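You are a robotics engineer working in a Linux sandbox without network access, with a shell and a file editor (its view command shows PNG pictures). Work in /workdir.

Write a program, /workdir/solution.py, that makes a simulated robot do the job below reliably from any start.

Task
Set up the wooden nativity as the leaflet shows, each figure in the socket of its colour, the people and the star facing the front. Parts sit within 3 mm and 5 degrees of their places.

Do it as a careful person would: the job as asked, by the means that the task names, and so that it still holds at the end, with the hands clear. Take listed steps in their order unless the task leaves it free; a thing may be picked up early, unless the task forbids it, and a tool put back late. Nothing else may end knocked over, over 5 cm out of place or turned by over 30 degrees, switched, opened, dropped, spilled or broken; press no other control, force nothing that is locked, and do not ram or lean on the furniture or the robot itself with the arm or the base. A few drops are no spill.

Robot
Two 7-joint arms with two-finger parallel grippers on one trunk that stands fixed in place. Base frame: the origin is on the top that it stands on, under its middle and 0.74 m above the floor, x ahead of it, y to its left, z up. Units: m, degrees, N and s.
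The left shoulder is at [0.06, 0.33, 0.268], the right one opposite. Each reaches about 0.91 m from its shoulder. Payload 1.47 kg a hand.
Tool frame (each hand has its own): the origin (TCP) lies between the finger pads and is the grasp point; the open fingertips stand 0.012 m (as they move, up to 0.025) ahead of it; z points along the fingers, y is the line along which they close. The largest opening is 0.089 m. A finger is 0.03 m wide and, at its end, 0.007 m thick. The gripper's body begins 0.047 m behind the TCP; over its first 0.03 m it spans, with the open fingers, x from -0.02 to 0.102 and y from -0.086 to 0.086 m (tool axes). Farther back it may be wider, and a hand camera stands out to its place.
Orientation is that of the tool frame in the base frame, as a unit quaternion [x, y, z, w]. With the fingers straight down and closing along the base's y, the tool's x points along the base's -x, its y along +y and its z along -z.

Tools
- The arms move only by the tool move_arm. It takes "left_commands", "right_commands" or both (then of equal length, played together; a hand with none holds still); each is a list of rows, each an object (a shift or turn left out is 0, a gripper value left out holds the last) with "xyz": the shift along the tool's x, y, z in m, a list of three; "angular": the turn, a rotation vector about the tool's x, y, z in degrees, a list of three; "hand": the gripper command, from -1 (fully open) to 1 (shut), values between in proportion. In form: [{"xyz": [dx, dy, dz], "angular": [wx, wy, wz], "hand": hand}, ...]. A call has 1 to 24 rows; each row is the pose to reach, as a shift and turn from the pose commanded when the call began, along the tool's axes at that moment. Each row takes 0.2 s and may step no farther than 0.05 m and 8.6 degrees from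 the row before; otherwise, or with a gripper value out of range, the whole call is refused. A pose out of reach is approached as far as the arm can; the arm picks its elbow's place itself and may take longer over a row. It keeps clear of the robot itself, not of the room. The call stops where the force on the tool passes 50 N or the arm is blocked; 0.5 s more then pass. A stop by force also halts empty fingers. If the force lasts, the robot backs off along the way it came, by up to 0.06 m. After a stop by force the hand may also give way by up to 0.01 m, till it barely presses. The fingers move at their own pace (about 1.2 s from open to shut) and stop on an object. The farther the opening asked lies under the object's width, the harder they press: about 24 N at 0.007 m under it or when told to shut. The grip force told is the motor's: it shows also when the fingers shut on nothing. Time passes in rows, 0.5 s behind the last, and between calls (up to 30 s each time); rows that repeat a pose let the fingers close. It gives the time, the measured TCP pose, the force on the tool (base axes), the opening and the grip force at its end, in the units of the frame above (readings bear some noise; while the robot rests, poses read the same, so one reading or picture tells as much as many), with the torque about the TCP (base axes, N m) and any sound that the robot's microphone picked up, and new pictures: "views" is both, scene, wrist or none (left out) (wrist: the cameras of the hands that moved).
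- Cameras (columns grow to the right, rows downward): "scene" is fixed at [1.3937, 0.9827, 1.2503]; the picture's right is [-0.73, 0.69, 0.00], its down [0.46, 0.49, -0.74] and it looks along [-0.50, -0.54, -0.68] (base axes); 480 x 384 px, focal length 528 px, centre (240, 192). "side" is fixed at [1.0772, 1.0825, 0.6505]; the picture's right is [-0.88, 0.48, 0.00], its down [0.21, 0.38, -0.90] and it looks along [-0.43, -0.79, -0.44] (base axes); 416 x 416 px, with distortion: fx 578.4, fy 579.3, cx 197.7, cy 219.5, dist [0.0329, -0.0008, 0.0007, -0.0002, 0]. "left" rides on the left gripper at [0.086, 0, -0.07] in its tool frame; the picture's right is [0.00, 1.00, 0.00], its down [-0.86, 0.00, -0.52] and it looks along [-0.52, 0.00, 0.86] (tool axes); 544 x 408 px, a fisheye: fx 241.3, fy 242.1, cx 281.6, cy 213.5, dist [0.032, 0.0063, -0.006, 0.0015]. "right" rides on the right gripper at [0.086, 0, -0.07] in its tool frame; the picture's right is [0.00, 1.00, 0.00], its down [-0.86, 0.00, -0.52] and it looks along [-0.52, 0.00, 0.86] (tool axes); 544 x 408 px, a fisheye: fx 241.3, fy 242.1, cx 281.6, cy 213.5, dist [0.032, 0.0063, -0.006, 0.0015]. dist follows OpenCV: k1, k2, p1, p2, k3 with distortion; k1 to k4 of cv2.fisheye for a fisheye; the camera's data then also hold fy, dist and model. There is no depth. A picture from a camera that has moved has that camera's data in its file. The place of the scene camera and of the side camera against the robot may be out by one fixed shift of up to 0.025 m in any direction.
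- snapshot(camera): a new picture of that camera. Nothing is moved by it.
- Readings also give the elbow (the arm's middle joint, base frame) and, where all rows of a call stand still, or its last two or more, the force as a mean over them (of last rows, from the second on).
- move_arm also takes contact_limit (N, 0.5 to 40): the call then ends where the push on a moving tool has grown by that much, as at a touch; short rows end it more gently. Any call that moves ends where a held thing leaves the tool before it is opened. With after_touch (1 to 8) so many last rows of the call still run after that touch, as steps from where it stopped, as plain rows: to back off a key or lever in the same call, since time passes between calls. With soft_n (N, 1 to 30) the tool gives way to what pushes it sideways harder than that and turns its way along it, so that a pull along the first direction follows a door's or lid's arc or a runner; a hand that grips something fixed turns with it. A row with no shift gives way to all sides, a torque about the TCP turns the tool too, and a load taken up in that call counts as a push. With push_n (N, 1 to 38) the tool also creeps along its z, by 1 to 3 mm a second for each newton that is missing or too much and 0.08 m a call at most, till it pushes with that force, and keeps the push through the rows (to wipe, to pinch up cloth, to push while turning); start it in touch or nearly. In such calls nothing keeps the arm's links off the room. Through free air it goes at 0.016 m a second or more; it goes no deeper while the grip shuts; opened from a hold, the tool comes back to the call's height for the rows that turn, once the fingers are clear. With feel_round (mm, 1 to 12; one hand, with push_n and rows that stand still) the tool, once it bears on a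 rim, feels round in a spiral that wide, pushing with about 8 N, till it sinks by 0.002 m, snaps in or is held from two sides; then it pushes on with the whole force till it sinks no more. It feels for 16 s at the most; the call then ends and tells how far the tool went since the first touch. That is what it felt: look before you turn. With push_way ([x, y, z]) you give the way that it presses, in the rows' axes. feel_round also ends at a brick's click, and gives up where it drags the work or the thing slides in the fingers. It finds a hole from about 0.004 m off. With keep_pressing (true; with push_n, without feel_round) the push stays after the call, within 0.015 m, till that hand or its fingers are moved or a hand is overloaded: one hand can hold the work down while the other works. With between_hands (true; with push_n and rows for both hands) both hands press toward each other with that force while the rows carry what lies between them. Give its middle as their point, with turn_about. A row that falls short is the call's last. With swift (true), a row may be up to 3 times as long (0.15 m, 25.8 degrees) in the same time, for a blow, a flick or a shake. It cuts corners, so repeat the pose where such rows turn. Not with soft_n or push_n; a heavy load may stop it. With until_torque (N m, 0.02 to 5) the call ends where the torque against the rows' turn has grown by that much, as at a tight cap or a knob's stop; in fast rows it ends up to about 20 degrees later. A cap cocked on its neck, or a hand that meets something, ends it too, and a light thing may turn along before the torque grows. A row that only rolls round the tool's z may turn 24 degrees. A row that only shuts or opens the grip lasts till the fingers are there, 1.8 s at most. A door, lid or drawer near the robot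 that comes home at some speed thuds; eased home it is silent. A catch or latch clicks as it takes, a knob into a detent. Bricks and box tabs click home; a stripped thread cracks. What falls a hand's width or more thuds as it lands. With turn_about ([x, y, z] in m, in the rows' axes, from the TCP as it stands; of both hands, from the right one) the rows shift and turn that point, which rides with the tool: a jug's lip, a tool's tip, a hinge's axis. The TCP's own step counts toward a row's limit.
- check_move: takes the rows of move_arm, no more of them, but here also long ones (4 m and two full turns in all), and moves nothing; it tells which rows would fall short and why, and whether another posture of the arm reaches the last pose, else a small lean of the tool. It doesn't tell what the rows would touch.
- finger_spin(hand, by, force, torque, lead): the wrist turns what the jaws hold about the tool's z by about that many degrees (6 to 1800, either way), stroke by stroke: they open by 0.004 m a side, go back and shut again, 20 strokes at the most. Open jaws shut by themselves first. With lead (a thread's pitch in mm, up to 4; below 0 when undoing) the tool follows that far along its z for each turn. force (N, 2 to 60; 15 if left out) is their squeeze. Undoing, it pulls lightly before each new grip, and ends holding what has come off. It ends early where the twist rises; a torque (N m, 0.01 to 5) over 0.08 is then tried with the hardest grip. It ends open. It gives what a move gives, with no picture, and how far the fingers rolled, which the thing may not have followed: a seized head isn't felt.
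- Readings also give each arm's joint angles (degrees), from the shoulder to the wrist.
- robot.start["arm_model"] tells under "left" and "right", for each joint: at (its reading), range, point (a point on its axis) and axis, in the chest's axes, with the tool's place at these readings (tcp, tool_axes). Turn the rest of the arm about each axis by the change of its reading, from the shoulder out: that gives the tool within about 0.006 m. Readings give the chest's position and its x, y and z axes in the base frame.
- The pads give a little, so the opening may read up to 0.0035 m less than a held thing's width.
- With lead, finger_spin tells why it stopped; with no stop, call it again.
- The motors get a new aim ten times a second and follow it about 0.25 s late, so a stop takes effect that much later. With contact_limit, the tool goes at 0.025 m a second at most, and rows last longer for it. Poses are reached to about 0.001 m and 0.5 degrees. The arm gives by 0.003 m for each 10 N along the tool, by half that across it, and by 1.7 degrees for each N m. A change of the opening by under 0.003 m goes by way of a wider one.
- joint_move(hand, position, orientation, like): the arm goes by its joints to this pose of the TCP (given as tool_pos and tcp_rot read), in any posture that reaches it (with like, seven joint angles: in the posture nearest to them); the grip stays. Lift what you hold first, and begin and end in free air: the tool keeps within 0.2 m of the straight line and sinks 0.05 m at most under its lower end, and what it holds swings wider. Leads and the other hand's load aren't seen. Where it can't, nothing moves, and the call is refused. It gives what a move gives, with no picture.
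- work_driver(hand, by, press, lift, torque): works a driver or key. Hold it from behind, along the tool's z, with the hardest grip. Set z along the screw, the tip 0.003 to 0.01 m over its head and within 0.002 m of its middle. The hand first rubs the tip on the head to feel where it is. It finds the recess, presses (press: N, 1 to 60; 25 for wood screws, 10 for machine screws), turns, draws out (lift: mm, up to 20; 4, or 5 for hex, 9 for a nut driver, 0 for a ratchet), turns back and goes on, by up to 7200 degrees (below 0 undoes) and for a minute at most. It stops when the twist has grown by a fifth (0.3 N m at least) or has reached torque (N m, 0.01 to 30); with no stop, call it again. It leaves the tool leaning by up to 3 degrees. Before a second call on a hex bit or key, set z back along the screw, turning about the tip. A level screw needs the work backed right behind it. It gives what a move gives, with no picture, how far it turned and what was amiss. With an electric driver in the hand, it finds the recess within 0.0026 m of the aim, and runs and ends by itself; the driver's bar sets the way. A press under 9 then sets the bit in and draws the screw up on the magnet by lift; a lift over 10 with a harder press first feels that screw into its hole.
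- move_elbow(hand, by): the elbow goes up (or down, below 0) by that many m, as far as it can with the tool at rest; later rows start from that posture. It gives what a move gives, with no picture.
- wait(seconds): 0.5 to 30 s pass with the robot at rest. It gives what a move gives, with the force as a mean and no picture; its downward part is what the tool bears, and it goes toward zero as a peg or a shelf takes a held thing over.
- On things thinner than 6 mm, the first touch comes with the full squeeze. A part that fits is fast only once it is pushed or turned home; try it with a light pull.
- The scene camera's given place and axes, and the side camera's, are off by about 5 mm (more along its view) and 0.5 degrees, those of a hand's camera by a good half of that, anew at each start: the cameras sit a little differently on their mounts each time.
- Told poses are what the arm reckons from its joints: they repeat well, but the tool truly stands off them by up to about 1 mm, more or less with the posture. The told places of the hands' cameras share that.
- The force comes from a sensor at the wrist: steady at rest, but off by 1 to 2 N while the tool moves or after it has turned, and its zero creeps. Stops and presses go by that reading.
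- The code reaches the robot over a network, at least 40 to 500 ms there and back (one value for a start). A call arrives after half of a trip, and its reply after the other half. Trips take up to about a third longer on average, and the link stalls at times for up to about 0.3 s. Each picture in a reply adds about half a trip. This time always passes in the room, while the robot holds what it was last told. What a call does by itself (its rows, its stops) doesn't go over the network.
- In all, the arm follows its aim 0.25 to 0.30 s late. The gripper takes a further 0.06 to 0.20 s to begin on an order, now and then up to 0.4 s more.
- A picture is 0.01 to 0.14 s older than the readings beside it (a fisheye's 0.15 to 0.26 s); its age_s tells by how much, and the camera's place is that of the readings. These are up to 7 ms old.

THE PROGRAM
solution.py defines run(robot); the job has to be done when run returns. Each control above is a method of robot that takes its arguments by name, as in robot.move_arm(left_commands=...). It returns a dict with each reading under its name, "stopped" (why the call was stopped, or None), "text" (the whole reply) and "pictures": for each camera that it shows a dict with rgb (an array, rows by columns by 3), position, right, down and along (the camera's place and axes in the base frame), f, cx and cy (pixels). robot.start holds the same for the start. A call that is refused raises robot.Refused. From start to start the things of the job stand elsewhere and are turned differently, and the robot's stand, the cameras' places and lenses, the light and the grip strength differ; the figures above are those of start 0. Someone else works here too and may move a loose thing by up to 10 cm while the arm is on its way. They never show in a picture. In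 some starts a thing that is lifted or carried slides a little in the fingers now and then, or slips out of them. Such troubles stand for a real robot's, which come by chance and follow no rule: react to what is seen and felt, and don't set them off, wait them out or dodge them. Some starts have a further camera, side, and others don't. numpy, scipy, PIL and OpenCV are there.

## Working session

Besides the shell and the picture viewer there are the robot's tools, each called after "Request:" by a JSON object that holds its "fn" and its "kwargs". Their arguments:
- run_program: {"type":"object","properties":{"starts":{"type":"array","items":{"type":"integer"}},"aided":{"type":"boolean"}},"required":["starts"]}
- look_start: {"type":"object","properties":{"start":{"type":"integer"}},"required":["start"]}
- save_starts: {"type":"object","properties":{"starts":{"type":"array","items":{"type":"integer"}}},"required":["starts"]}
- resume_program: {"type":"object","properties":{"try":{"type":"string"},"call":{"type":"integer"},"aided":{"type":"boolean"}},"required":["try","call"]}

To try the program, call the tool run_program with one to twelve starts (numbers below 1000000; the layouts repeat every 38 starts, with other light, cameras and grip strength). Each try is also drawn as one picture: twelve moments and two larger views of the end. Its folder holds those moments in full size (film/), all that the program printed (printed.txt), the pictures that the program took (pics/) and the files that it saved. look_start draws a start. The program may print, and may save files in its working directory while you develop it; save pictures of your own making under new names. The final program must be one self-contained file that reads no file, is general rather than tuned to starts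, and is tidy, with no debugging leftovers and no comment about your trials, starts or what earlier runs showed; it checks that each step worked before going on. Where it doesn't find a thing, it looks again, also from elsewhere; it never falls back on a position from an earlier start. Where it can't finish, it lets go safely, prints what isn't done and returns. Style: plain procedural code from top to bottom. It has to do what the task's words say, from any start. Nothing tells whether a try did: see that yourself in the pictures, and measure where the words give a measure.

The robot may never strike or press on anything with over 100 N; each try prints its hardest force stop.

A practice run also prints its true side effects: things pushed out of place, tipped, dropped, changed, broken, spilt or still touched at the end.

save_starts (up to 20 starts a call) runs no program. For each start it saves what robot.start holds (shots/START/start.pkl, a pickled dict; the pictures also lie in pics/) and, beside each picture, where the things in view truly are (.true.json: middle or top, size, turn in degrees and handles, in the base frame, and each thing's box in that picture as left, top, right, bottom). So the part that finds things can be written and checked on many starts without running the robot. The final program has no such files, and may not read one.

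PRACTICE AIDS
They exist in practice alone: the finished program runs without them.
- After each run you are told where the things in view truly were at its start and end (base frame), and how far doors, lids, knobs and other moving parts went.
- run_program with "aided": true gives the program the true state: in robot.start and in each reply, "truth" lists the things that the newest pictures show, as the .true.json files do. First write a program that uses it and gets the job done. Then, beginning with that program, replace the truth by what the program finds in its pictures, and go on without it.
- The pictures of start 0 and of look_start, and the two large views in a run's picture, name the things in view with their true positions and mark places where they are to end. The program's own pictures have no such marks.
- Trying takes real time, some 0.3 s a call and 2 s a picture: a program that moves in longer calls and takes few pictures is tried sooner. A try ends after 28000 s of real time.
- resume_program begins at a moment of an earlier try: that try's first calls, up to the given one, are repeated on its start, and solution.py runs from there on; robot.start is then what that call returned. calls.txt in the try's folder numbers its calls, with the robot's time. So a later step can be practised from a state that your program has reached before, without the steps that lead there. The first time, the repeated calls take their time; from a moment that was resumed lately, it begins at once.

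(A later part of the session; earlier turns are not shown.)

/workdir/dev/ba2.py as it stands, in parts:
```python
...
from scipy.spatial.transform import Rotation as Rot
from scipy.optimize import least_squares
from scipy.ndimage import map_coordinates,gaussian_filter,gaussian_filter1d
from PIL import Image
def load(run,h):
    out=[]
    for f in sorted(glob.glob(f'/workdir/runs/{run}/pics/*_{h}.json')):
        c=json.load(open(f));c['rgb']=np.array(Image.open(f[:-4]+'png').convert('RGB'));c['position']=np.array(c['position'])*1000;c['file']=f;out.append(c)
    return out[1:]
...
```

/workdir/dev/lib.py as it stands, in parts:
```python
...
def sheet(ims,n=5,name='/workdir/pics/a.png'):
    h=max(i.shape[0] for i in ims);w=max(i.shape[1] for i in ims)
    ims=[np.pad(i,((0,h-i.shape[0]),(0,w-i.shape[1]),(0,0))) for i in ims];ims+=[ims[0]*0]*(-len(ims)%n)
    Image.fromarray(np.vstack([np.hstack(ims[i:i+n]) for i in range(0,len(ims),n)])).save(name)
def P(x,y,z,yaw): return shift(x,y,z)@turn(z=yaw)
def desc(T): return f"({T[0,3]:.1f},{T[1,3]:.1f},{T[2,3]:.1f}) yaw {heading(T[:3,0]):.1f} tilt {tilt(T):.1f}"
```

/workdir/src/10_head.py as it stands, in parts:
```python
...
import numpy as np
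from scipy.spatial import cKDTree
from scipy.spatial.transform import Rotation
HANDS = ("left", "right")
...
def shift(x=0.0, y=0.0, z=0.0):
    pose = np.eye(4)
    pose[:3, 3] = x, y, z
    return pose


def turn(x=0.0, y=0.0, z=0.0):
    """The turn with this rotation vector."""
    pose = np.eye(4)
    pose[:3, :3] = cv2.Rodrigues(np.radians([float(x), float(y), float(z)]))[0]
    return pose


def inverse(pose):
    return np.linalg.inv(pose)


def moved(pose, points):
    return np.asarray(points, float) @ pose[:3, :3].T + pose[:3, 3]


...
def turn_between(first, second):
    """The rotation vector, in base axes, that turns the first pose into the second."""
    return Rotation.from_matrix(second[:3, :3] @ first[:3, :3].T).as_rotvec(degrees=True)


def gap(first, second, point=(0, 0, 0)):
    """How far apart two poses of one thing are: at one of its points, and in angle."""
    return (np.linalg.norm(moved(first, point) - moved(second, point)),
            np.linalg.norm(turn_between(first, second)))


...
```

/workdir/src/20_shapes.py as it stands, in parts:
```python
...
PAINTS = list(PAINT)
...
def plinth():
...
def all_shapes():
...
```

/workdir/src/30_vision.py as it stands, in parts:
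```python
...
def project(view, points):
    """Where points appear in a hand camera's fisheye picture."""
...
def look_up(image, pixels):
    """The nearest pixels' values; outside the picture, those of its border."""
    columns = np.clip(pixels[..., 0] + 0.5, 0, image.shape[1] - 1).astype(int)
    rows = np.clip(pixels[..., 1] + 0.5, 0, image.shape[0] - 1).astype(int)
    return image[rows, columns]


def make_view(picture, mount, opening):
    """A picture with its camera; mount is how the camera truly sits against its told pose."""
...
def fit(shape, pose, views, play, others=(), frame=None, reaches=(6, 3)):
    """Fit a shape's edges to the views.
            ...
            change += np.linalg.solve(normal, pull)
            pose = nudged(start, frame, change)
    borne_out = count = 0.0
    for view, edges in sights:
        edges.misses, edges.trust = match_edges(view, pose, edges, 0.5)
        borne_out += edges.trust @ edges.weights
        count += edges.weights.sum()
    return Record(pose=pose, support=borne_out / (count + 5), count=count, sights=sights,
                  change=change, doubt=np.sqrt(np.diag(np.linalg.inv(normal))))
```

Request:
{"fn": "run_program", "kwargs": {"starts": [1,2,3,4,5,8,16,20], "aided": true}}

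```text
start 1: the program ran to its end; ended at 49 s after 34 calls; force stops 0; side effects: none; picture: runs/007_start1/film.png
truly, at the start (base frame, m): nativity plinth middle [0.536, 0.042, 0.01], turned -178.0 degrees; painted back wall middle [0.431, -0.255, 0.057], turned 90.0 degrees; little fence middle [0.481, -0.305, 0.036], turned 90.0 degrees; stable post middle [0.455, -0.365, 0.066], turned 90.0 degrees; little fence middle [0.481, -0.205, 0.036], turned 90.0 degrees; stable post middle [0.455, -0.145, 0.066], turned 90.0 degrees; straw roof middle [0.618, -0.255, 0.031], turned 90.0 degrees; flowered gable middle [0.71, -0.261, 0.027], turned -100.0 degrees; gilt star middle [0.531, -0.155, 0.03], turned 90.0 degrees; mother figure middle [0.505, 0.369, 0.042], turned 90.0 degrees; father figure middle [0.445, 0.444, 0.042], turned 90.0 degrees; angel figure middle [0.445, 0.294, 0.042], turned 90.0 degrees; red king figure middle [0.505, 0.444, 0.042], turned 90.0 degrees; green king figure middle [0.445, 0.369, 0.042], turned 90.0 degrees; purple king figure middle [0.506, 0.294, 0.042], turned 90.0 degrees; llama figure middle [0.565, 0.446, 0.044], turned 90.0 degrees
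truly, at the end (base frame, m): nativity plinth middle [0.536, 0.042, 0.01], turned -178.0 degrees; painted back wall middle [0.431, -0.255, 0.057], turned 90.0 degrees; little fence middle [0.481, -0.305, 0.036], turned 90.0 degrees; stable post middle [0.455, -0.365, 0.066], turned 90.0 degrees; little fence middle [0.481, -0.205, 0.036], turned 90.0 degrees; stable post middle [0.455, -0.145, 0.066], turned 90.0 degrees; straw roof middle [0.618, -0.255, 0.031], turned 90.0 degrees; flowered gable middle [0.71, -0.261, 0.027], turned -100.0 degrees; gilt star middle [0.531, -0.155, 0.03], turned 90.0 degrees; mother figure middle [0.505, 0.369, 0.042], turned 90.0 degrees; father figure middle [0.445, 0.444, 0.042], turned 90.0 degrees; angel figure middle [0.445, 0.294, 0.042], turned 90.0 degrees; red king figure middle [0.505, 0.444, 0.042], turned 90.0 degrees; green king figure middle [0.445, 0.369, 0.042], turned 90.0 degrees; purple king figure middle [0.506, 0.294, 0.042], turned 90.0 degrees; llama figure middle [0.565, 0.446, 0.044], turned 90.0 degrees

start 2: the program ran to its end; ended at 60 s after 34 calls; force stops 0; side effects: none; picture: runs/007_start2/film.png
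truly, at the start (base frame, m): nativity plinth middle [0.463, 0.015, 0.01], turned 90.0 degrees; painted back wall middle [0.378, -0.312, 0.057], turned 93.0 degrees; little fence middle [0.431, -0.36, 0.036], turned 93.0 degrees; stable post middle [0.408, -0.421, 0.066], turned 93.0 degrees; little fence middle [0.426, -0.26, 0.036], turned 93.0 degrees; stable post middle [0.396, -0.201, 0.066], turned 93.0 degrees; straw roof middle [0.565, -0.302, 0.031], turned 93.0 degrees; flowered gable middle [0.665, -0.222, 0.027], turned -93.0 degrees; gilt star middle [0.473, -0.207, 0.03], turned 93.0 degrees; mother figure middle [0.463, 0.32, 0.042], turned 90.0 degrees; father figure middle [0.403, 0.395, 0.042], turned 90.0 degrees; angel figure middle [0.402, 0.245, 0.042], turned 90.0 degrees; red king figure middle [0.476, 0.38, 0.042], turned -77.0 degrees; green king figure middle [0.403, 0.32, 0.042], turned 90.0 degrees; purple king figure middle [0.463, 0.245, 0.042], turned 90.0 degrees; llama figure middle [0.523, 0.397, 0.044], turned 90.0 degrees
truly, at the end (base frame, m): nativity plinth middle [0.463, 0.015, 0.01], turned 90.0 degrees; painted back wall middle [0.378, -0.312, 0.057], turned 93.0 degrees; little fence middle [0.431, -0.36, 0.036], turned 93.0 degrees; stable post middle [0.408, -0.421, 0.066], turned 93.0 degrees; little fence middle [0.426, -0.26, 0.036], turned 93.0 degrees; stable post middle [0.396, -0.201, 0.066], turned 93.0 degrees; straw roof middle [0.565, -0.302, 0.031], turned 93.0 degrees; flowered gable middle [0.665, -0.222, 0.027], turned -93.0 degrees; gilt star middle [0.473, -0.207, 0.03], turned 93.0 degrees; mother figure middle [0.463, 0.32, 0.042], turned 90.0 degrees; father figure middle [0.403, 0.395,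 0.042], turned 90.0 degrees; angel figure middle [0.402, 0.245, 0.042], turned 90.0 degrees; red king figure middle [0.476, 0.38, 0.042], turned -77.0 degrees; green king figure middle [0.403, 0.32, 0.042], turned 90.0 degrees; purple king figure middle [0.463, 0.245, 0.042], turned 90.0 degrees; llama figure middle [0.523, 0.397, 0.044], turned 90.0 degrees

start 3: the program ran to its end; ended at 53 s after 34 calls; force stops 0; side effects: none; picture: runs/007_start3/film.png
truly, at the start (base frame, m): nativity plinth middle [0.513, 0.015, 0.01], turned 90.0 degrees; painted back wall middle [0.431, -0.305, 0.057], turned 90.0 degrees; little fence middle [0.481, -0.355, 0.036], turned 90.0 degrees; stable post middle [0.455, -0.415, 0.066], turned 90.0 degrees; little fence middle [0.481, -0.255, 0.036], turned 90.0 degrees; stable post middle [0.455, -0.195, 0.066], turned 90.0 degrees; straw roof middle [0.618, -0.305, 0.031], turned 90.0 degrees; flowered gable middle [0.531, -0.335, 0.035], turned 90.0 degrees; gilt star middle [0.531, -0.205, 0.03], turned 90.0 degrees; mother figure middle [0.513, 0.32, 0.042], turned 90.0 degrees; father figure middle [0.453, 0.395, 0.042], turned 90.0 degrees; angel figure middle [0.452, 0.245, 0.042], turned 90.0 degrees; red king figure middle [0.533, 0.397, 0.042], turned -48.0 degrees; green king figure middle [0.453, 0.32, 0.042], turned 90.0 degrees; purple king figure middle [0.513, 0.245, 0.042], turned 90.0 degrees; llama figure middle [0.573, 0.397, 0.044], turned 90.0 degrees
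truly, at the end (base frame, m): nativity plinth middle [0.513, 0.015, 0.01], turned 90.0 degrees; painted back wall middle [0.431, -0.305, 0.057], turned 90.0 degrees; little fence middle [0.481, -0.355, 0.036], turned 90.0 degrees; stable post middle [0.455, -0.415, 0.066], turned 90.0 degrees; little fence middle [0.481, -0.255, 0.036], turned 90.0 degrees; stable post middle [0.455, -0.195, 0.066], turned 90.0 degrees; straw roof middle [0.618, -0.305, 0.031], turned 90.0 degrees; flowered gable middle [0.531, -0.335, 0.035], turned 90.0 degrees; gilt star middle [0.531, -0.205, 0.03], turned 90.0 degrees; mother figure middle [0.513, 0.32, 0.042], turned 90.0 degrees; father figure middle [0.453, 0.395, 0.042], turned 90.0 degrees; angel figure middle [0.452, 0.245, 0.042], turned 90.0 degrees; red king figure middle [0.533, 0.397, 0.042], turned -48.0 degrees; green king figure middle [0.453, 0.32, 0.042], turned 90.0 degrees; purple king figure middle [0.513, 0.245, 0.042], turned 90.0 degrees; llama figure middle [0.573, 0.397, 0.044], turned 90.0 degrees

start 4: the program ran to its end; ended at 53 s after 34 calls; force stops 0; side effects: none; picture: runs/007_start4/film.png
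truly, at the start (base frame, m): nativity plinth middle [0.513, -0.035, 0.01], turned 90.0 degrees; painted back wall middle [0.425, -0.344, 0.057], turned 87.0 degrees; little fence middle [0.472, -0.396, 0.036], turned 87.0 degrees; stable post middle [0.443, -0.455, 0.066], turned 87.0 degrees; little fence middle [0.477, -0.297, 0.036], turned 87.0 degrees; stable post middle [0.454, -0.235, 0.066], turned 87.0 degrees; straw roof middle [0.611, -0.353, 0.031], turned 87.0 degrees; flowered gable middle [0.465, -0.544, 0.027], turned 20.0 degrees; gilt star middle [0.529, -0.249, 0.03], turned 87.0 degrees; mother figure middle [0.513, 0.27, 0.042], turned 90.0 degrees; father figure middle [0.453, 0.345, 0.042], turned 90.0 degrees; angel figure middle [0.452, 0.195, 0.042], turned 90.0 degrees; red king figure middle [0.513, 0.345, 0.042], turned 90.0 degrees; green king figure middle [0.453, 0.27, 0.042], turned 90.0 degrees; purple king figure middle [0.513, 0.195, 0.042], turned 90.0 degrees; llama figure middle [0.573, 0.347, 0.044], turned 90.0 degrees
truly, at the end (base frame, m): nativity plinth middle [0.513, -0.035, 0.01], turned 90.0 degrees; painted back wall middle [0.425, -0.344, 0.057], turned 87.0 degrees; little fence middle [0.472, -0.396, 0.036], turned 87.0 degrees; stable post middle [0.443, -0.455, 0.066], turned 87.0 degrees; little fence middle [0.477, -0.297, 0.036], turned 87.0 degrees; stable post middle [0.454, -0.235, 0.066], turned 87.0 degrees; straw roof middle [0.611, -0.353, 0.031], turned 87.0 degrees; flowered gable middle [0.465, -0.544, 0.027], turned 20.0 degrees; gilt star middle [0.529, -0.249, 0.03], turned 87.0 degrees; mother figure middle [0.513, 0.27, 0.042], turned 90.0 degrees; father figure middle [0.453, 0.345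, 0.042], turned 90.0 degrees; angel figure middle [0.452, 0.195, 0.042], turned 90.0 degrees; red king figure middle [0.513, 0.345, 0.042], turned 90.0 degrees; green king figure middle [0.453, 0.27, 0.042], turned 90.0 degrees; purple king figure middle [0.513, 0.195, 0.042], turned 90.0 degrees; llama figure middle [0.573, 0.347, 0.044], turned 90.0 degrees

start 5: the program ran to its end; ended at 58 s after 34 calls; force stops 0; side effects: none; picture: runs/007_start5/film.png
truly, at the start (base frame, m): nativity plinth middle [0.513, -0.035, 0.01], turned 90.0 degrees; painted back wall middle [0.451, -0.365, 0.057], turned 96.0 degrees; little fence middle [0.506, -0.41, 0.036], turned 96.0 degrees; stable post middle [0.486, -0.472, 0.066], turned 96.0 degrees; little fence middle [0.496, -0.31, 0.036], turned 96.0 degrees; stable post middle [0.464, -0.253, 0.066], turned 96.0 degrees; straw roof middle [0.637, -0.346, 0.031], turned 96.0 degrees; flowered gable middle [0.554, -0.385, 0.035], turned 96.0 degrees; gilt star middle [0.541, -0.256, 0.03], turned 96.0 degrees; mother figure middle [0.513, 0.27, 0.042], turned 90.0 degrees; father figure middle [0.472, 0.357, 0.042], turned -152.0 degrees; angel figure middle [0.452, 0.195, 0.042], turned 90.0 degrees; red king figure middle [0.513, 0.345, 0.042], turned 90.0 degrees; green king figure middle [0.453, 0.27, 0.042], turned 90.0 degrees; purple king figure middle [0.513, 0.195, 0.042], turned 90.0 degrees; llama figure middle [0.573, 0.347, 0.044], turned 90.0 degrees
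truly, at the end (base frame, m): nativity plinth middle [0.513, -0.035, 0.01], turned 90.0 degrees; painted back wall middle [0.451, -0.365, 0.057], turned 96.0 degrees; little fence middle [0.506, -0.41, 0.036], turned 96.0 degrees; stable post middle [0.486, -0.472, 0.066], turned 96.0 degrees; little fence middle [0.496, -0.31, 0.036], turned 96.0 degrees; stable post middle [0.464, -0.253, 0.066], turned 96.0 degrees; straw roof middle [0.637, -0.346, 0.031], turned 96.0 degrees; flowered gable middle [0.554, -0.385, 0.035], turned 96.0 degrees; gilt star middle [0.541, -0.256, 0.03], turned 96.0 degrees; mother figure middle [0.513, 0.27, 0.042], turned 90.0 degrees; father figure middle [0.472, 0.357, 0.042], turned -152.0 degrees; angel figure middle [0.452, 0.195, 0.042], turned 90.0 degrees; red king figure middle [0.513, 0.345, 0.042], turned 90.0 degrees; green king figure middle [0.453, 0.27, 0.042], turned 90.0 degrees; purple king figure middle [0.513, 0.195, 0.042], turned 90.0 degrees; llama figure middle [0.573, 0.347, 0.044], turned 90.0 degrees

start 8: the program ran to its end; ended at 56 s after 34 calls; force stops 0; side effects: none; picture: runs/007_start8/film.png
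truly, at the start (base frame, m): nativity plinth middle [0.54, -0.075, 0.01], turned -168.0 degrees; painted back wall middle [0.425, -0.35, 0.057], turned 87.0 degrees; little fence middle [0.472, -0.403, 0.036], turned 87.0 degrees; stable post middle [0.443, -0.461, 0.066], turned 87.0 degrees; little fence middle [0.478, -0.303, 0.036], turned 87.0 degrees; stable post middle [0.455, -0.242, 0.066], turned 87.0 degrees; straw roof middle [0.612, -0.361, 0.031], turned 87.0 degrees; flowered gable middle [0.33, -0.552, 0.027], turned 8.0 degrees; gilt star middle [0.53, -0.256, 0.03], turned 87.0 degrees; mother figure middle [0.513, 0.27, 0.042], turned 90.0 degrees; father figure middle [0.453, 0.345, 0.042], turned 90.0 degrees; angel figure middle [0.452, 0.195, 0.042], turned 90.0 degrees; red king figure middle [0.518, 0.354, 0.042], turned -160.0 degrees; green king figure middle [0.453, 0.27, 0.042], turned 90.0 degrees; purple king figure middle [0.513, 0.195, 0.042], turned 90.0 degrees; llama figure middle [0.573, 0.347, 0.044], turned 90.0 degrees
truly, at the end (base frame, m): nativity plinth middle [0.54, -0.075, 0.01], turned -168.0 degrees; painted back wall middle [0.425, -0.35, 0.057], turned 87.0 degrees; little fence middle [0.472, -0.403, 0.036], turned 87.0 degrees; stable post middle [0.443, -0.461, 0.066], turned 87.0 degrees; little fence middle [0.478, -0.303, 0.036], turned 87.0 degrees; stable post middle [0.455, -0.242, 0.066], turned 87.0 degrees; straw roof middle [0.612, -0.361, 0.031], turned 87.0 degrees; flowered gable middle [0.33, -0.552, 0.027], turned 8.0 degrees; gilt star middle [0.53, -0.256, 0.03], turned 87.0 degrees; mother figure middle [0.513, 0.27, 0.042], turned 90.0 degrees; father figure middle [0.453, 0.345,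 0.042], turned 90.0 degrees; angel figure middle [0.452, 0.195, 0.042], turned 90.0 degrees; red king figure middle [0.518, 0.354, 0.042], turned -160.0 degrees; green king figure middle [0.453, 0.27, 0.042], turned 90.0 degrees; purple king figure middle [0.513, 0.195, 0.042], turned 90.0 degrees; llama figure middle [0.573, 0.347, 0.044], turned 90.0 degrees

start 16: the program ran to its end; ended at 51 s after 34 calls; force stops 0; side effects: none; picture: runs/007_start16/film.png
truly, at the start (base frame, m): nativity plinth middle [0.48, -0.12, 0.01], turned 6.0 degrees; painted back wall middle [0.381, -0.415, 0.057], turned 90.0 degrees; little fence middle [0.431, -0.465, 0.036], turned 90.0 degrees; stable post middle [0.405, -0.525, 0.066], turned 90.0 degrees; little fence middle [0.431, -0.365, 0.036], turned 90.0 degrees; stable post middle [0.405, -0.305, 0.066], turned 90.0 degrees; straw roof middle [0.568, -0.415, 0.031], turned 90.0 degrees; flowered gable middle [0.301, -0.512, 0.027], turned 73.0 degrees; gilt star middle [0.481, -0.315, 0.03], turned 90.0 degrees; mother figure middle [0.463, 0.22, 0.042], turned 90.0 degrees; father figure middle [0.403, 0.295, 0.042], turned 90.0 degrees; angel figure middle [0.402, 0.145, 0.042], turned 90.0 degrees; red king figure middle [0.462, 0.313, 0.042], turned -75.0 degrees; green king figure middle [0.403, 0.22, 0.042], turned 90.0 degrees; purple king figure middle [0.463, 0.145, 0.042], turned 90.0 degrees; llama figure middle [0.523, 0.297, 0.044], turned 90.0 degrees
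truly, at the end (base frame, m): nativity plinth middle [0.48, -0.12, 0.01], turned 6.0 degrees; painted back wall middle [0.381, -0.415, 0.057], turned 90.0 degrees; little fence middle [0.431, -0.465, 0.036], turned 90.0 degrees; stable post middle [0.405, -0.525, 0.066], turned 90.0 degrees; little fence middle [0.431, -0.365, 0.036], turned 90.0 degrees; stable post middle [0.405, -0.305, 0.066], turned 90.0 degrees; straw roof middle [0.568, -0.415, 0.031], turned 90.0 degrees; flowered gable middle [0.301, -0.512, 0.027], turned 73.0 degrees; gilt star middle [0.481, -0.315, 0.03], turned 90.0 degrees; mother figure middle [0.463, 0.22, 0.042], turned 90.0 degrees; father figure middle [0.403, 0.295, 0.042], turned 90.0 degrees; angel figure middle [0.402, 0.145, 0.042], turned 90.0 degrees; red king figure middle [0.462, 0.313, 0.042], turned -75.0 degrees; green king figure middle [0.403, 0.22, 0.042], turned 90.0 degrees; purple king figure middle [0.463, 0.145, 0.042], turned 90.0 degrees; llama figure middle [0.523, 0.297, 0.044], turned 90.0 degrees

start 20: the program ran to its end; ended at 50 s after 34 calls; force stops 0; side effects: none; picture: runs/007_start20/film.png
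truly, at the start (base frame, m): nativity plinth middle [0.54, 0.02, 0.01], turned -6.0 degrees; painted back wall middle [0.44, -0.262, 0.057], turned 92.0 degrees; little fence middle [0.492, -0.31, 0.036], turned 92.0 degrees; stable post middle [0.469, -0.371, 0.066], turned 92.0 degrees; little fence middle [0.488, -0.21, 0.036], turned 92.0 degrees; stable post middle [0.46, -0.151, 0.066], turned 92.0 degrees; straw roof middle [0.627, -0.254, 0.031], turned 92.0 degrees; flowered gable middle [0.258, -0.343, 0.027], turned 148.0 degrees; gilt star middle [0.518, -0.146, 0.03], turned -30.0 degrees; mother figure middle [0.513, 0.37, 0.042], turned 90.0 degrees; father figure middle [0.453, 0.445, 0.042], turned 90.0 degrees; angel figure middle [0.452, 0.295, 0.042], turned 90.0 degrees; red king figure middle [0.513, 0.445, 0.042], turned 90.0 degrees; green king figure middle [0.453, 0.37, 0.042], turned 90.0 degrees; purple king figure middle [0.513, 0.295, 0.042], turned 90.0 degrees; llama figure middle [0.573, 0.447, 0.044], turned 90.0 degrees
truly, at the end (base frame, m): nativity plinth middle [0.54, 0.02, 0.01], turned -6.0 degrees; painted back wall middle [0.44, -0.262, 0.057], turned 92.0 degrees; little fence middle [0.492, -0.31, 0.036], turned 92.0 degrees; stable post middle [0.469, -0.371, 0.066], turned 92.0 degrees; little fence middle [0.488, -0.21, 0.036], turned 92.0 degrees; stable post middle [0.46, -0.151, 0.066], turned 92.0 degrees; straw roof middle [0.627, -0.254, 0.031], turned 92.0 degrees; flowered gable middle [0.258, -0.343, 0.027], turned 148.0 degrees; gilt star middle [0.518, -0.146, 0.03], turned -30.0 degrees; mother figure middle [0.513, 0.37, 0.042], turned 90.0 degrees; father figure middle [0.453, 0.445, 0.042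], turned 90.0 degrees; angel figure middle [0.452, 0.295, 0.042], turned 90.0 degrees; red king figure middle [0.513, 0.445, 0.042], turned 90.0 degrees; green king figure middle [0.453, 0.37, 0.042], turned 90.0 degrees; purple king figure middle [0.513, 0.295, 0.042], turned 90.0 degrees; llama figure middle [0.573, 0.447, 0.044], turned 90.0 degrees
```

```bash
cd /workdir; ls -l --time-style=full-iso runs/*/log.pkl | cut -c30-
```

```text
9 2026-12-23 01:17:08.968168195 +0000 runs/007_start1/log.pkl
9 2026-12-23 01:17:49.918031975 +0000 runs/007_start16/log.pkl
9 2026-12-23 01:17:54.090306962 +0000 runs/007_start2/log.pkl
9 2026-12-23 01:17:43.571800318 +0000 runs/007_start20/log.pkl
9 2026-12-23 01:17:12.543159162 +0000 runs/007_start3/log.pkl
9 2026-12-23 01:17:13.864954512 +0000 runs/007_start4/log.pkl
9 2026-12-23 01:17:16.187095262 +0000 runs/007_start5/log.pkl
9 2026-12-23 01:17:46.166102864 +0000 runs/007_start8/log.pkl
```

```bash
cd /workdir; cat runs/007_start16/log.txt | cut -c1-170; cat runs/007*/printed.txt; cd dev; cat >> lib.py <<'E'
def survey(s,run='007'):
    d=glob.glob(f'/workdir/runs/{run}_start{s}')[0];log,truth=pickle.load(open(d+'/log.pkl','rb'))
    fs=[f for f in sorted(glob.glob(d+'/pics/*.png')) if '/000_' not in f]
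    for (h,p,o,q),f in zip(log,fs): p['rgb']=np.array(Image.open(f).convert('RGB'))
    return log,truth
E
python3 -c "
from lib import *
ims=[]
for s in (1,2,3,4,5,8,16,20):
    log,_=survey(s);ims+=[cv2.resize(log[i][1]['rgb'][::-1,::-1],(480,360),interpolation=cv2.INTER_AREA) for i in (0,1)]
sheet(ims,4)"
```

```text
   0.0 travel left [540. 300. 260.] [  4.   1.  -0. 110.   0.  69.   4.] [ 12.   0. -12.  -0.   0.   0.  -0.] 4.1 8
   4.1 travel right [ 540. -300.  260.] [  4.   1.  -0. 110.  -0.  68.   4.] [ 6. -0. -6. -0.  0. -0. -0.] 3.9 8
   8.0 travel left [370. 470. 290.] [-24. -27.  -0. 132.   0.  75.   1.] [ 0.  0. -0. -0. -0.  0.  0.] 2.7 8
  10.7 travel right [ 560. -440.  200.] [-12.   9.  -0. 110.  -0.  60.   8.] [ 1.  0. -1. -0.  1.  0. -0.] 1.2 8
  11.9 travel right [ 380. -460.  200.] [-22. -22.  -0. 144.  -0.  59.  68.] [-1. -0.  1.  0.  0. -0. -0.] 2.3 8
  14.2 travel right [ 570. -190.  200.] [ 15.  13.   0. 106.  -0.  61.  -5.] [-2.  0.  2. -0. -0.  0.  0.] 2.7 8
  16.9 travel right [ 490. -120.  170.] [ 26.   5.  -0. 121.  -0.  54.  26.] [-5.  0.  5. -0. -0.  0.  0.] 1.7 8
  18.6 travel right [ 480. -110.  150.] [ 28.   6.   0. 123.   0.  51. -62.] [-2. -0.  2. -0. -0.  0.  0.] 2.9 8
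  21.5 travel right [ 470. -160.  200.] [ 27.   0.  -0. 121. -10.  64. 121.] [ 2. -0. -2.  0. -0.  0. -0.] 4.7 8
  26.2 travel right [ 510. -180.  130.] [ 11.  16.  -0. 113.  18.  64.  46.] [ 3.  0. -3.  0.  1.  0. -1.] 2.6 8
  28.8 travel right [ 370. -470.  290.] [-24. -27.  -0. 132.  -0.  75.   1.] [ 0. -0. -0.  0. -0. -0. -0.] 2.0 8
  30.8 travel left [560. 440. 200.] [-12.  10.  -0. 110.   0.  60.   8.] [ 0. -0. -0.  0.  0. -0.  0.] 1.7 8
  32.5 travel left [380. 460. 200.] [-22. -22.  -0. 144.   0.  59.  68.] [-1. -0.  1.  0.  1. -0. -0.] 2.3 8
  34.8 travel left [570. 190. 200.] [ 15.  13.   0. 106.   0.  61.  -5.] [-3.  0.  3. -0. -1.  0.  1.] 2.5 8
  37.3 travel left [ 490. -120.  170.] [46. 33. -0. 81.  0. 66. 46.] [-1. -0.  2.  0. -1.  0.  0.] 2.9 8
  40.2 travel left [ 480. -130.  150.] [ 48.  34.   0.  83.  -0.  63. -42.] [-0. -0.  0. -0. -0.  0.  0.] 2.9 8
  43.1 travel left [470. -80. 200.] [ 48.  29.  -0.  81.  -7.  77. 140.] [ 1. -0. -2.  0.  1. -0. -1.] 4.7 8
  47.8 travel left [510. -60. 130.] [34. 32. -0. 90. 22. 64. 68.] [-1. -0.  1.  0. -1. -0.  0.] 3.3 8
```

View /workdir/pics/a.png

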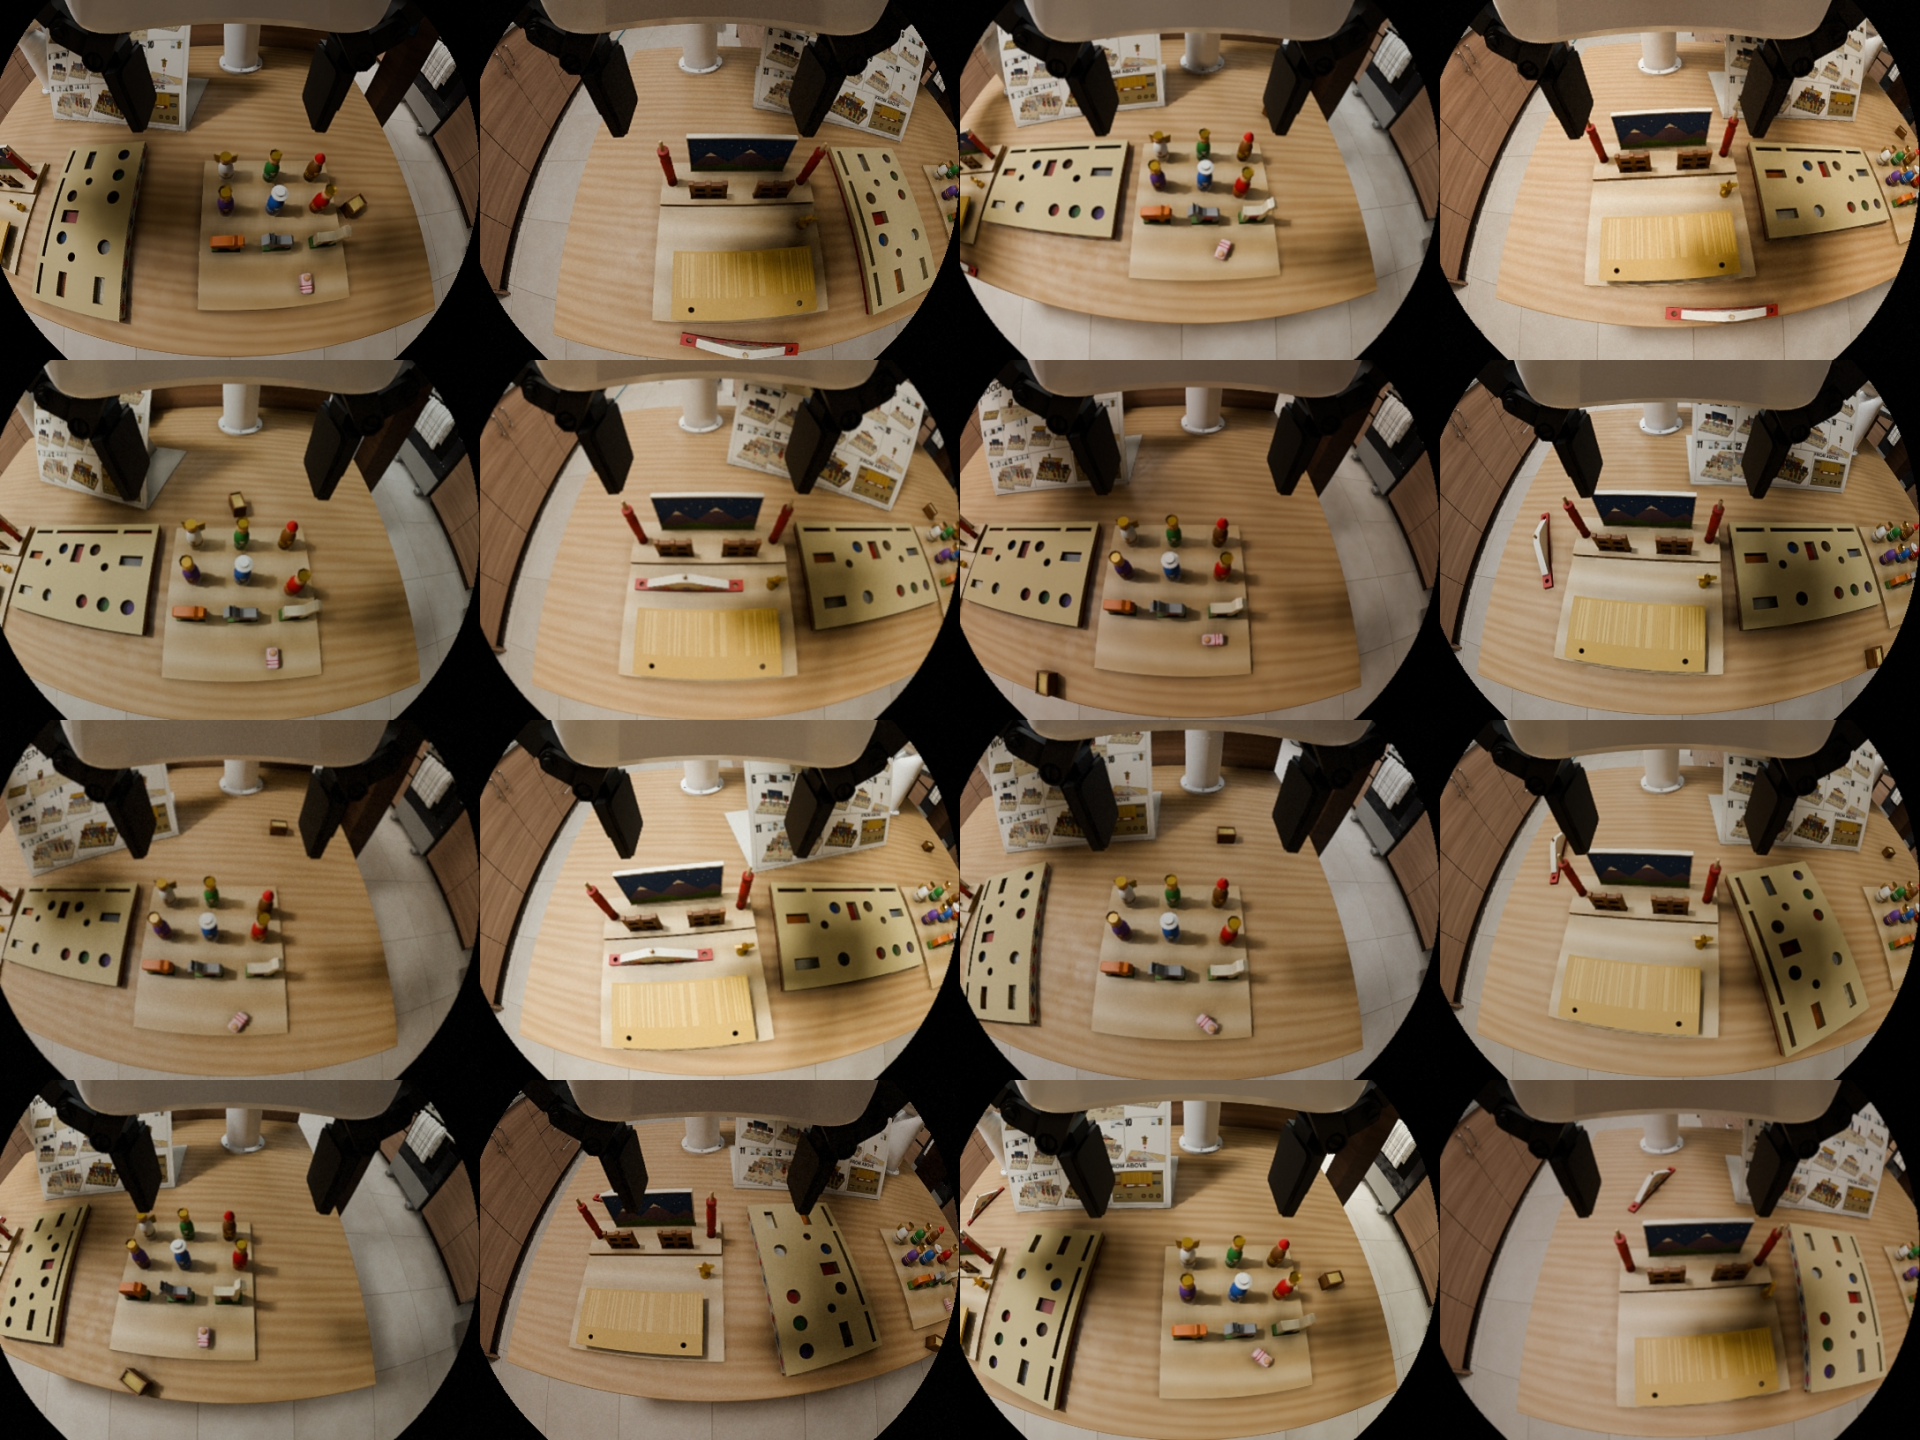

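```bash
cd /workdir; python3 - <<'E'
f='/workdir/src/30_vision.py';s=open(f).read()
s=s.replace("change=change, doubt=np.sqrt(np.diag(np.linalg.inv(normal))))","change=change, doubt=np.linalg.inv(normal))")
s+='''def calibrate(arm, plinth, views, others):
    """Find how a hand's camera sits on its mount, from its views of the plinth."""
    def as_pose(numbers):
        return shift(*numbers[:3]) @ turn(*numbers[3:])

    def misses(numbers):
        place = plinth.pose @ shift(*numbers[6:8]) @ turn(z=numbers[8])
        rows = [numbers[:6] / (5, 5, 5, 1, 1, 1)]
        for view, found, weight in sightings:
            pose = view.told @ as_pose(numbers[:6]) @ inverse(view.pose) @ found.pose
            rows.append(weight @ np.r_[pose[:3, 3] - place[:3, 3], turn_between(place, pose)])
        return np.concatenate(rows)

    wobble = np.diag([0.3, 0.3, 0.3, 0.08, 0.08, 0.08]) ** 2
    for reaches in ((10, 5, 3), (5, 3)):
        fits = [fit(plinth.shape, plinth.pose, [view], (3, 3, 3, 0.4, 0.4, 0.6), others, reaches=reaches)
                for view in views]
        sightings = [(view, found, np.linalg.cholesky(np.linalg.inv(found.doubt + wobble)).T)
                     for view, found in zip(views, fits) if found.support > 0.45 and found.count > 250]
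        numbers = least_squares(misses, np.zeros(9), loss="soft_l1", f_scale=2).x
        arm.mount = as_pose(numbers[:6])
        arm.rest = misses(numbers)[6:].reshape(-1, 6), [round(f.support, 2) for f in fits], numbers  #D
        plinth.pose = plinth.pose @ shift(*numbers[6:8]) @ turn(z=numbers[8])
        for view in views:
            view.pose = view.told @ arm.mount
    return len(sightings)


'''
open(f,'w').write(s)
f='/workdir/src/10_head.py';s=open(f).read()
s=s.replace("from scipy.spatial import","from scipy.optimize import least_squares\nfrom scipy.spatial import");open(f,'w').write(s)
E
cd dev; cat >> lib.py <<'E'
NAMES={'nativity plinth':'plinth','painted back wall':'wall','little fence':'fence','stable post':'post','straw roof':'roof','flowered gable':'gable','gilt star':'star'}
def true_poses(truth):
    out=[]
    for t in truth:
        k=NAMES.get(t['name'],t['name'].replace(' figure',''));T=P(t['centre'][0]*1000,t['centre'][1]*1000,t['foot_top_z'][0]*1000,t['yaw'])
        if k=='llama':T=T@shift(-1.5)
        if k=='angel':T=T@shift(0,-.7)
        if not any(k==a and gap(T,b)[0]<5 for a,b in out): out.append((k,T))
    return out
E
cat > t3.py <<'E'
from lib import *
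S=all_shapes();D={}
for s in (1,2,3,4,5,8,16,20):
    log,truth=survey(s);tp=true_poses(truth)
    for h in HANDS:
        views=[make_view(p,np.eye(4),o) for hh,p,o,q in log if hh==h]
        pl=Record(shape=S['plinth'],pose=dict(tp)['plinth']@P(2,-2,0,1));arm=Record();t=time.time()
        n=calibrate(arm,pl,views,[]);D[s,h]=arm.mount
        print(s,h,n,arm.rest[2][:6],desc(pl.pose),np.sqrt((arm.rest[0]**2).mean(0)),np.array(arm.rest[1]),round(time.time()-t,1))
        sk=S['plinth'].skin;m=(sk.normals[:,2]>.9)&(sk.paints==PAINTS.index('sand'));W=moved(pl.pose,sk.points[m])
        if s<3:print('   ',[(np.percentile(look_up(v.rgb,project(v,W))[look_up(v.clear,project(v,W))],80,axis=0)*255).round().astype(int).tolist() for v in views])
pickle.dump(D,open('mounts.pkl','wb'))
E
python3 t3.py
```

```text
1 left 7 [-1.08 -1.31 -1.25  0.06 -0.15 -0.05] (536.7,41.6,0.0) yaw -178.2 tilt 0.0 [1.21 1.79 1.35 0.9  0.94 0.58] [0.82 0.8  0.55 0.84 0.88 0.86 0.81 0.83] 0.3
    [[171, 155, 119], [187, 170, 135], [171, 153, 118], [175, 159, 124], [177, 161, 125], [167, 151, 116], [172, 155, 120], [178, 161, 126]]
1 right 7 [ 1.96  2.59  2.3   0.07 -0.27  0.16] (534.7,42.7,0.0) yaw -178.3 tilt 0.0 [0.73 1.65 1.19 0.95 0.73 0.57] [0.88 0.87 0.7  0.85 0.88 0.85 0.85 0.84] 0.3Traceback (most recent call last):
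  File "/workdir/dev/t3.py", line 11, in <module>
    if s<3:print('   ',[(np.percentile(look_up(v.rgb,project(v,W))[look_up(v.clear,project(v,W))],80,axis=0)*255).round().astype(int).tolist() for v in views])
                         ~~~~~~~~~~~~~^^^^^^^^^^^^^^^^^^^^^^^^^^^^^^^^^^^^^^^^^^^^^^^^^^^^^^^^^^^^^^^^^^^^^^
    return _quantile_unchecked(
        a, q, axis, out, overwrite_input, method, keepdims, weights)
    return _ureduce(a,
                    func=_quantile_ureduce_func,
    ...<5 lines>...
                    overwrite_input=overwrite_input,
                    method=method)
    r = func(a, **kwargs)
    result = _quantile(arr,
                       quantiles=q,
    ...<2 lines>...
                       out=out,
                       weights=wgt)
    slices_having_nans = np.isnan(arr[-1, ...])
                                  ~~~^^^^^^^^^
IndexError: index -1 is out of bounds for axis 0 with size 0
```

```bash
cd /workdir/dev; sed -i '/if s<3/d' t3.py; python3 t3.py 2>&1 | tail -20
```

```text
1 left 7 [-1.08 -1.31 -1.25  0.06 -0.15 -0.05] (536.7,41.6,0.0) yaw -178.2 tilt 0.0 [1.21 1.79 1.35 0.9  0.94 0.58] [0.82 0.8  0.55 0.84 0.88 0.86 0.81 0.83] 0.3
1 right 7 [ 1.96  2.59  2.3   0.07 -0.27  0.16] (534.7,42.7,0.0) yaw -178.3 tilt 0.0 [0.73 1.65 1.19 0.95 0.73 0.57] [0.88 0.87 0.7  0.85 0.88 0.85 0.85 0.84] 0.3
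2 left 7 [ 0.3   0.57 -3.34  0.27 -0.05  0.38] (461.8,15.0,0.0) yaw 89.8 tilt 0.0 [0.68 1.07 2.03 0.94 0.86 0.94] [0.78 0.77 0.77 0.78 0.83 0.84 0.84 0.82] 0.3
2 right 7 [-2.52  2.03 -1.36 -0.15 -0.14  0.28] (463.5,15.0,0.0) yaw 90.0 tilt 0.0 [0.73 0.89 0.94 0.62 0.79 0.71] [0.84 0.79 0.75 0.84 0.85 0.86 0.86 0.78] 0.4
3 left 7 [-2.82  3.89  5.79 -0.12 -0.03  0.08] (512.2,13.8,0.0) yaw 90.1 tilt 0.0 [1.22 0.55 1.28 1.45 0.55 0.95] [0.83 0.78 0.72 0.76 0.84 0.85 0.85 0.85] 0.3
3 right 7 [-0.47  0.9   2.65  0.06 -0.3   0.21] (513.1,15.9,0.0) yaw 89.8 tilt 0.0 [1.39 2.02 3.11 2.2  1.33 1.45] [0.85 0.79 0.65 0.77 0.84 0.85 0.85 0.81] 0.3
4 left 7 [ 1.16  0.57 -0.92  0.05  0.25  0.02] (512.3,-36.3,0.0) yaw 89.9 tilt 0.0 [2.69 3.08 3.8  2.07 2.04 1.18] [0.84 0.75 0.51 0.77 0.85 0.87 0.87 0.82] 0.3
4 right 7 [ 1.5   0.77 -9.32 -0.07 -0.37 -0.05] (513.2,-33.4,0.0) yaw 90.0 tilt 0.0 [1.16 0.85 2.15 1.47 0.61 0.27] [0.87 0.81 0.76 0.85 0.87 0.87 0.87 0.78] 0.3
5 left 7 [-3.02  1.72 -5.65  0.07  0.01 -0.31] (512.3,-35.7,0.0) yaw 90.2 tilt 0.0 [1.23 3.04 3.85 2.15 2.12 1.39] [0.77 0.72 0.38 0.74 0.82 0.82 0.83 0.82] 0.3
5 right 7 [ 1.63  2.38 -6.93  0.17 -0.05  0.35] (512.8,-34.7,0.0) yaw 89.9 tilt 0.0 [0.72 1.25 2.35 1.35 1.05 0.66] [0.86 0.8  0.67 0.82 0.84 0.85 0.84 0.78] 0.3
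8 left 7 [ 3.2  -1.1   6.17 -0.19 -0.25 -0.34] (539.6,-76.2,0.0) yaw -168.1 tilt 0.0 [0.79 2.42 1.06 0.9  1.3  0.83] [0.82 0.68 0.   0.85 0.87 0.86 0.82 0.77] 0.3
8 right 7 [-0.32  0.24 -1.61  0.36  0.07  0.03] (541.6,-76.1,0.0) yaw -168.3 tilt 0.0 [0.98 1.11 1.05 0.98 0.77 0.6 ] [0.87 0.88 0.76 0.87 0.87 0.85 0.85 0.83] 0.4
16 left 7 [ 2.1  -0.12 -2.85  0.35 -0.18 -0.49] (479.4,-118.8,0.0) yaw 6.4 tilt 0.0 [2.96 1.58 3.15 1.13 1.14 0.61] [0.74 0.67 0.   0.75 0.87 0.87 0.83 0.76] 0.3
16 right 7 [ 4.12 -1.39 -8.49  0.05 -0.09 -0.25] (480.9,-119.9,0.0) yaw 6.4 tilt 0.0 [1.38 0.79 0.64 0.91 0.72 0.81] [0.84 0.86 0.78 0.87 0.87 0.85 0.82 0.84] 0.3
20 left 7 [ 1.04  2.24  4.64  0.02 -0.3   0.29] (540.8,19.0,0.0) yaw -6.3 tilt 0.0 [0.78 1.03 0.64 0.98 0.91 1.43] [0.77 0.83 0.73 0.72 0.84 0.85 0.81 0.78] 0.3
20 right 7 [ 2.05  1.39 -2.81  0.11 -0.02  0.27] (539.8,19.9,0.0) yaw -6.5 tilt 0.0 [0.87 0.85 1.45 0.55 0.56 0.86] [0.84 0.77 0.47 0.84 0.84 0.83 0.84 0.8 ] 0.3
```

```bash
cd /workdir/dev; cat > t3.py <<'E'
from lib import *
S=all_shapes();D={}
for s in (1,2,3,4,5,8,16,20):
    log,truth=survey(s);tp=true_poses(truth)
    for h in HANDS:
      o_=[]
      for k in (.994,.997,1.003,1.006,1):
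        views=[make_view(p,np.eye(4),o) for hh,p,o,q in log if hh==h][3:]
        for v in views:v.focal=v.focal*k
        pl=Record(shape=S['plinth'],pose=dict(tp)['plinth']@P(2,-2,0,1));arm=Record();t=time.time()
        n=calibrate(arm,pl,views,[(S[k],T) for k,T in tp if k!='plinth']);D[s,h]=arm.mount;o_.append(np.sqrt((arm.rest[0]**2).mean()))
      print(s,h,n,views[0].focal,arm.rest[2][:6],desc(pl.pose),np.array(o_))
pickle.dump(D,open('mounts.pkl','wb'))
E
python3 t3.py
```

```text
1 left 5 [241.3 242.1] [-0.8  -1.27 -1.16  0.07 -0.21 -0.06] (536.7,41.6,0.0) yaw -178.2 tilt 0.0 [1.21 1.26 1.44 1.56 1.33]
1 right 5 [241.3 242.1] [ 1.64  2.76  2.34  0.11 -0.2   0.2 ] (534.7,42.8,0.0) yaw -178.3 tilt 0.0 [1.05 0.97 0.95 1.02 0.93]
2 left 5 [241.3 242.1] [ 0.23  0.55 -3.42  0.26 -0.05  0.37] (461.8,14.9,0.0) yaw 89.9 tilt 0.0 [1.05 0.88 0.7  0.69 0.77]
2 right 5 [241.3 242.1] [-2.16  2.04 -1.38 -0.16 -0.24  0.38] (463.6,15.0,0.0) yaw 89.9 tilt 0.0 [0.76 0.75 0.89 1.04 0.78]
3 left 5 [241.3 242.1] [-2.09  3.9   5.88 -0.11 -0.21  0.3 ] (512.1,13.8,0.0) yaw 89.8 tilt 0.0 [0.98 0.84 0.83 0.91 0.75]
3 right 5 [241.3 242.1] [-0.28  0.91  2.72  0.07 -0.38  0.28] (513.2,15.8,0.0) yaw 89.6 tilt 0.0 [2.08 2.08 2.13 2.22 2.09]
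4 left 5 [241.3 242.1] [ 0.28  0.48 -0.9   0.03  0.49 -0.29] (512.6,-36.2,0.0) yaw 90.4 tilt 0.0 [2.77 2.74 2.77 2.85 2.74]
4 right 5 [241.3 242.1] [ 0.84  0.78 -9.23 -0.05 -0.21 -0.26] (513.1,-33.4,0.0) yaw 90.2 tilt 0.0 [0.75 0.68 0.69 0.8  0.64]
5 left 5 [241.3 242.1] [-3.1   1.7  -5.54  0.07  0.06 -0.41] (512.4,-35.7,0.0) yaw 90.3 tilt 0.0 [2.86 2.85 2.89 2.97 2.86]
5 right 5 [241.3 242.1] [ 1.05  2.35 -6.86  0.17  0.08  0.17] (512.7,-34.8,0.0) yaw 90.1 tilt 0.0 [0.74 0.67 0.7  0.81 0.65]
8 left 5 [241.3 242.1] [ 3.39 -0.92  6.19 -0.13 -0.31 -0.26] (539.6,-76.2,0.0) yaw -168.2 tilt 0.0 [1.09 0.9  0.69 0.71 0.77]
8 right 5 [241.3 242.1] [-0.7   0.29 -1.51  0.37  0.15  0.05] (541.5,-76.0,0.0) yaw -168.3 tilt 0.0 [1.04 1.   1.01 1.04 0.99]
16 left 5 [241.3 242.1] [ 1.21  0.05 -2.8   0.39  0.04 -0.75] (479.5,-118.8,0.0) yaw 6.7 tilt 0.0 [1.31 1.34 1.62 1.81 1.45]
16 right 5 [241.3 242.1] [ 4.29 -1.29 -8.42  0.06 -0.15 -0.03] (480.9,-119.9,0.0) yaw 6.2 tilt 0.0 [0.72 0.7  0.76 0.83 0.71]
20 left 5 [241.3 242.1] [ 1.18  2.25  4.67  0.03 -0.35  0.38] (540.7,18.9,0.0) yaw -6.4 tilt 0.0 [1.17 1.11 1.07 1.1  1.07]
20 right 5 [241.3 242.1] [ 1.57  1.53 -2.79  0.14  0.1   0.16] (539.7,19.9,0.0) yaw -6.4 tilt 0.0 [0.73 0.76 0.99 1.15 0.86]
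```

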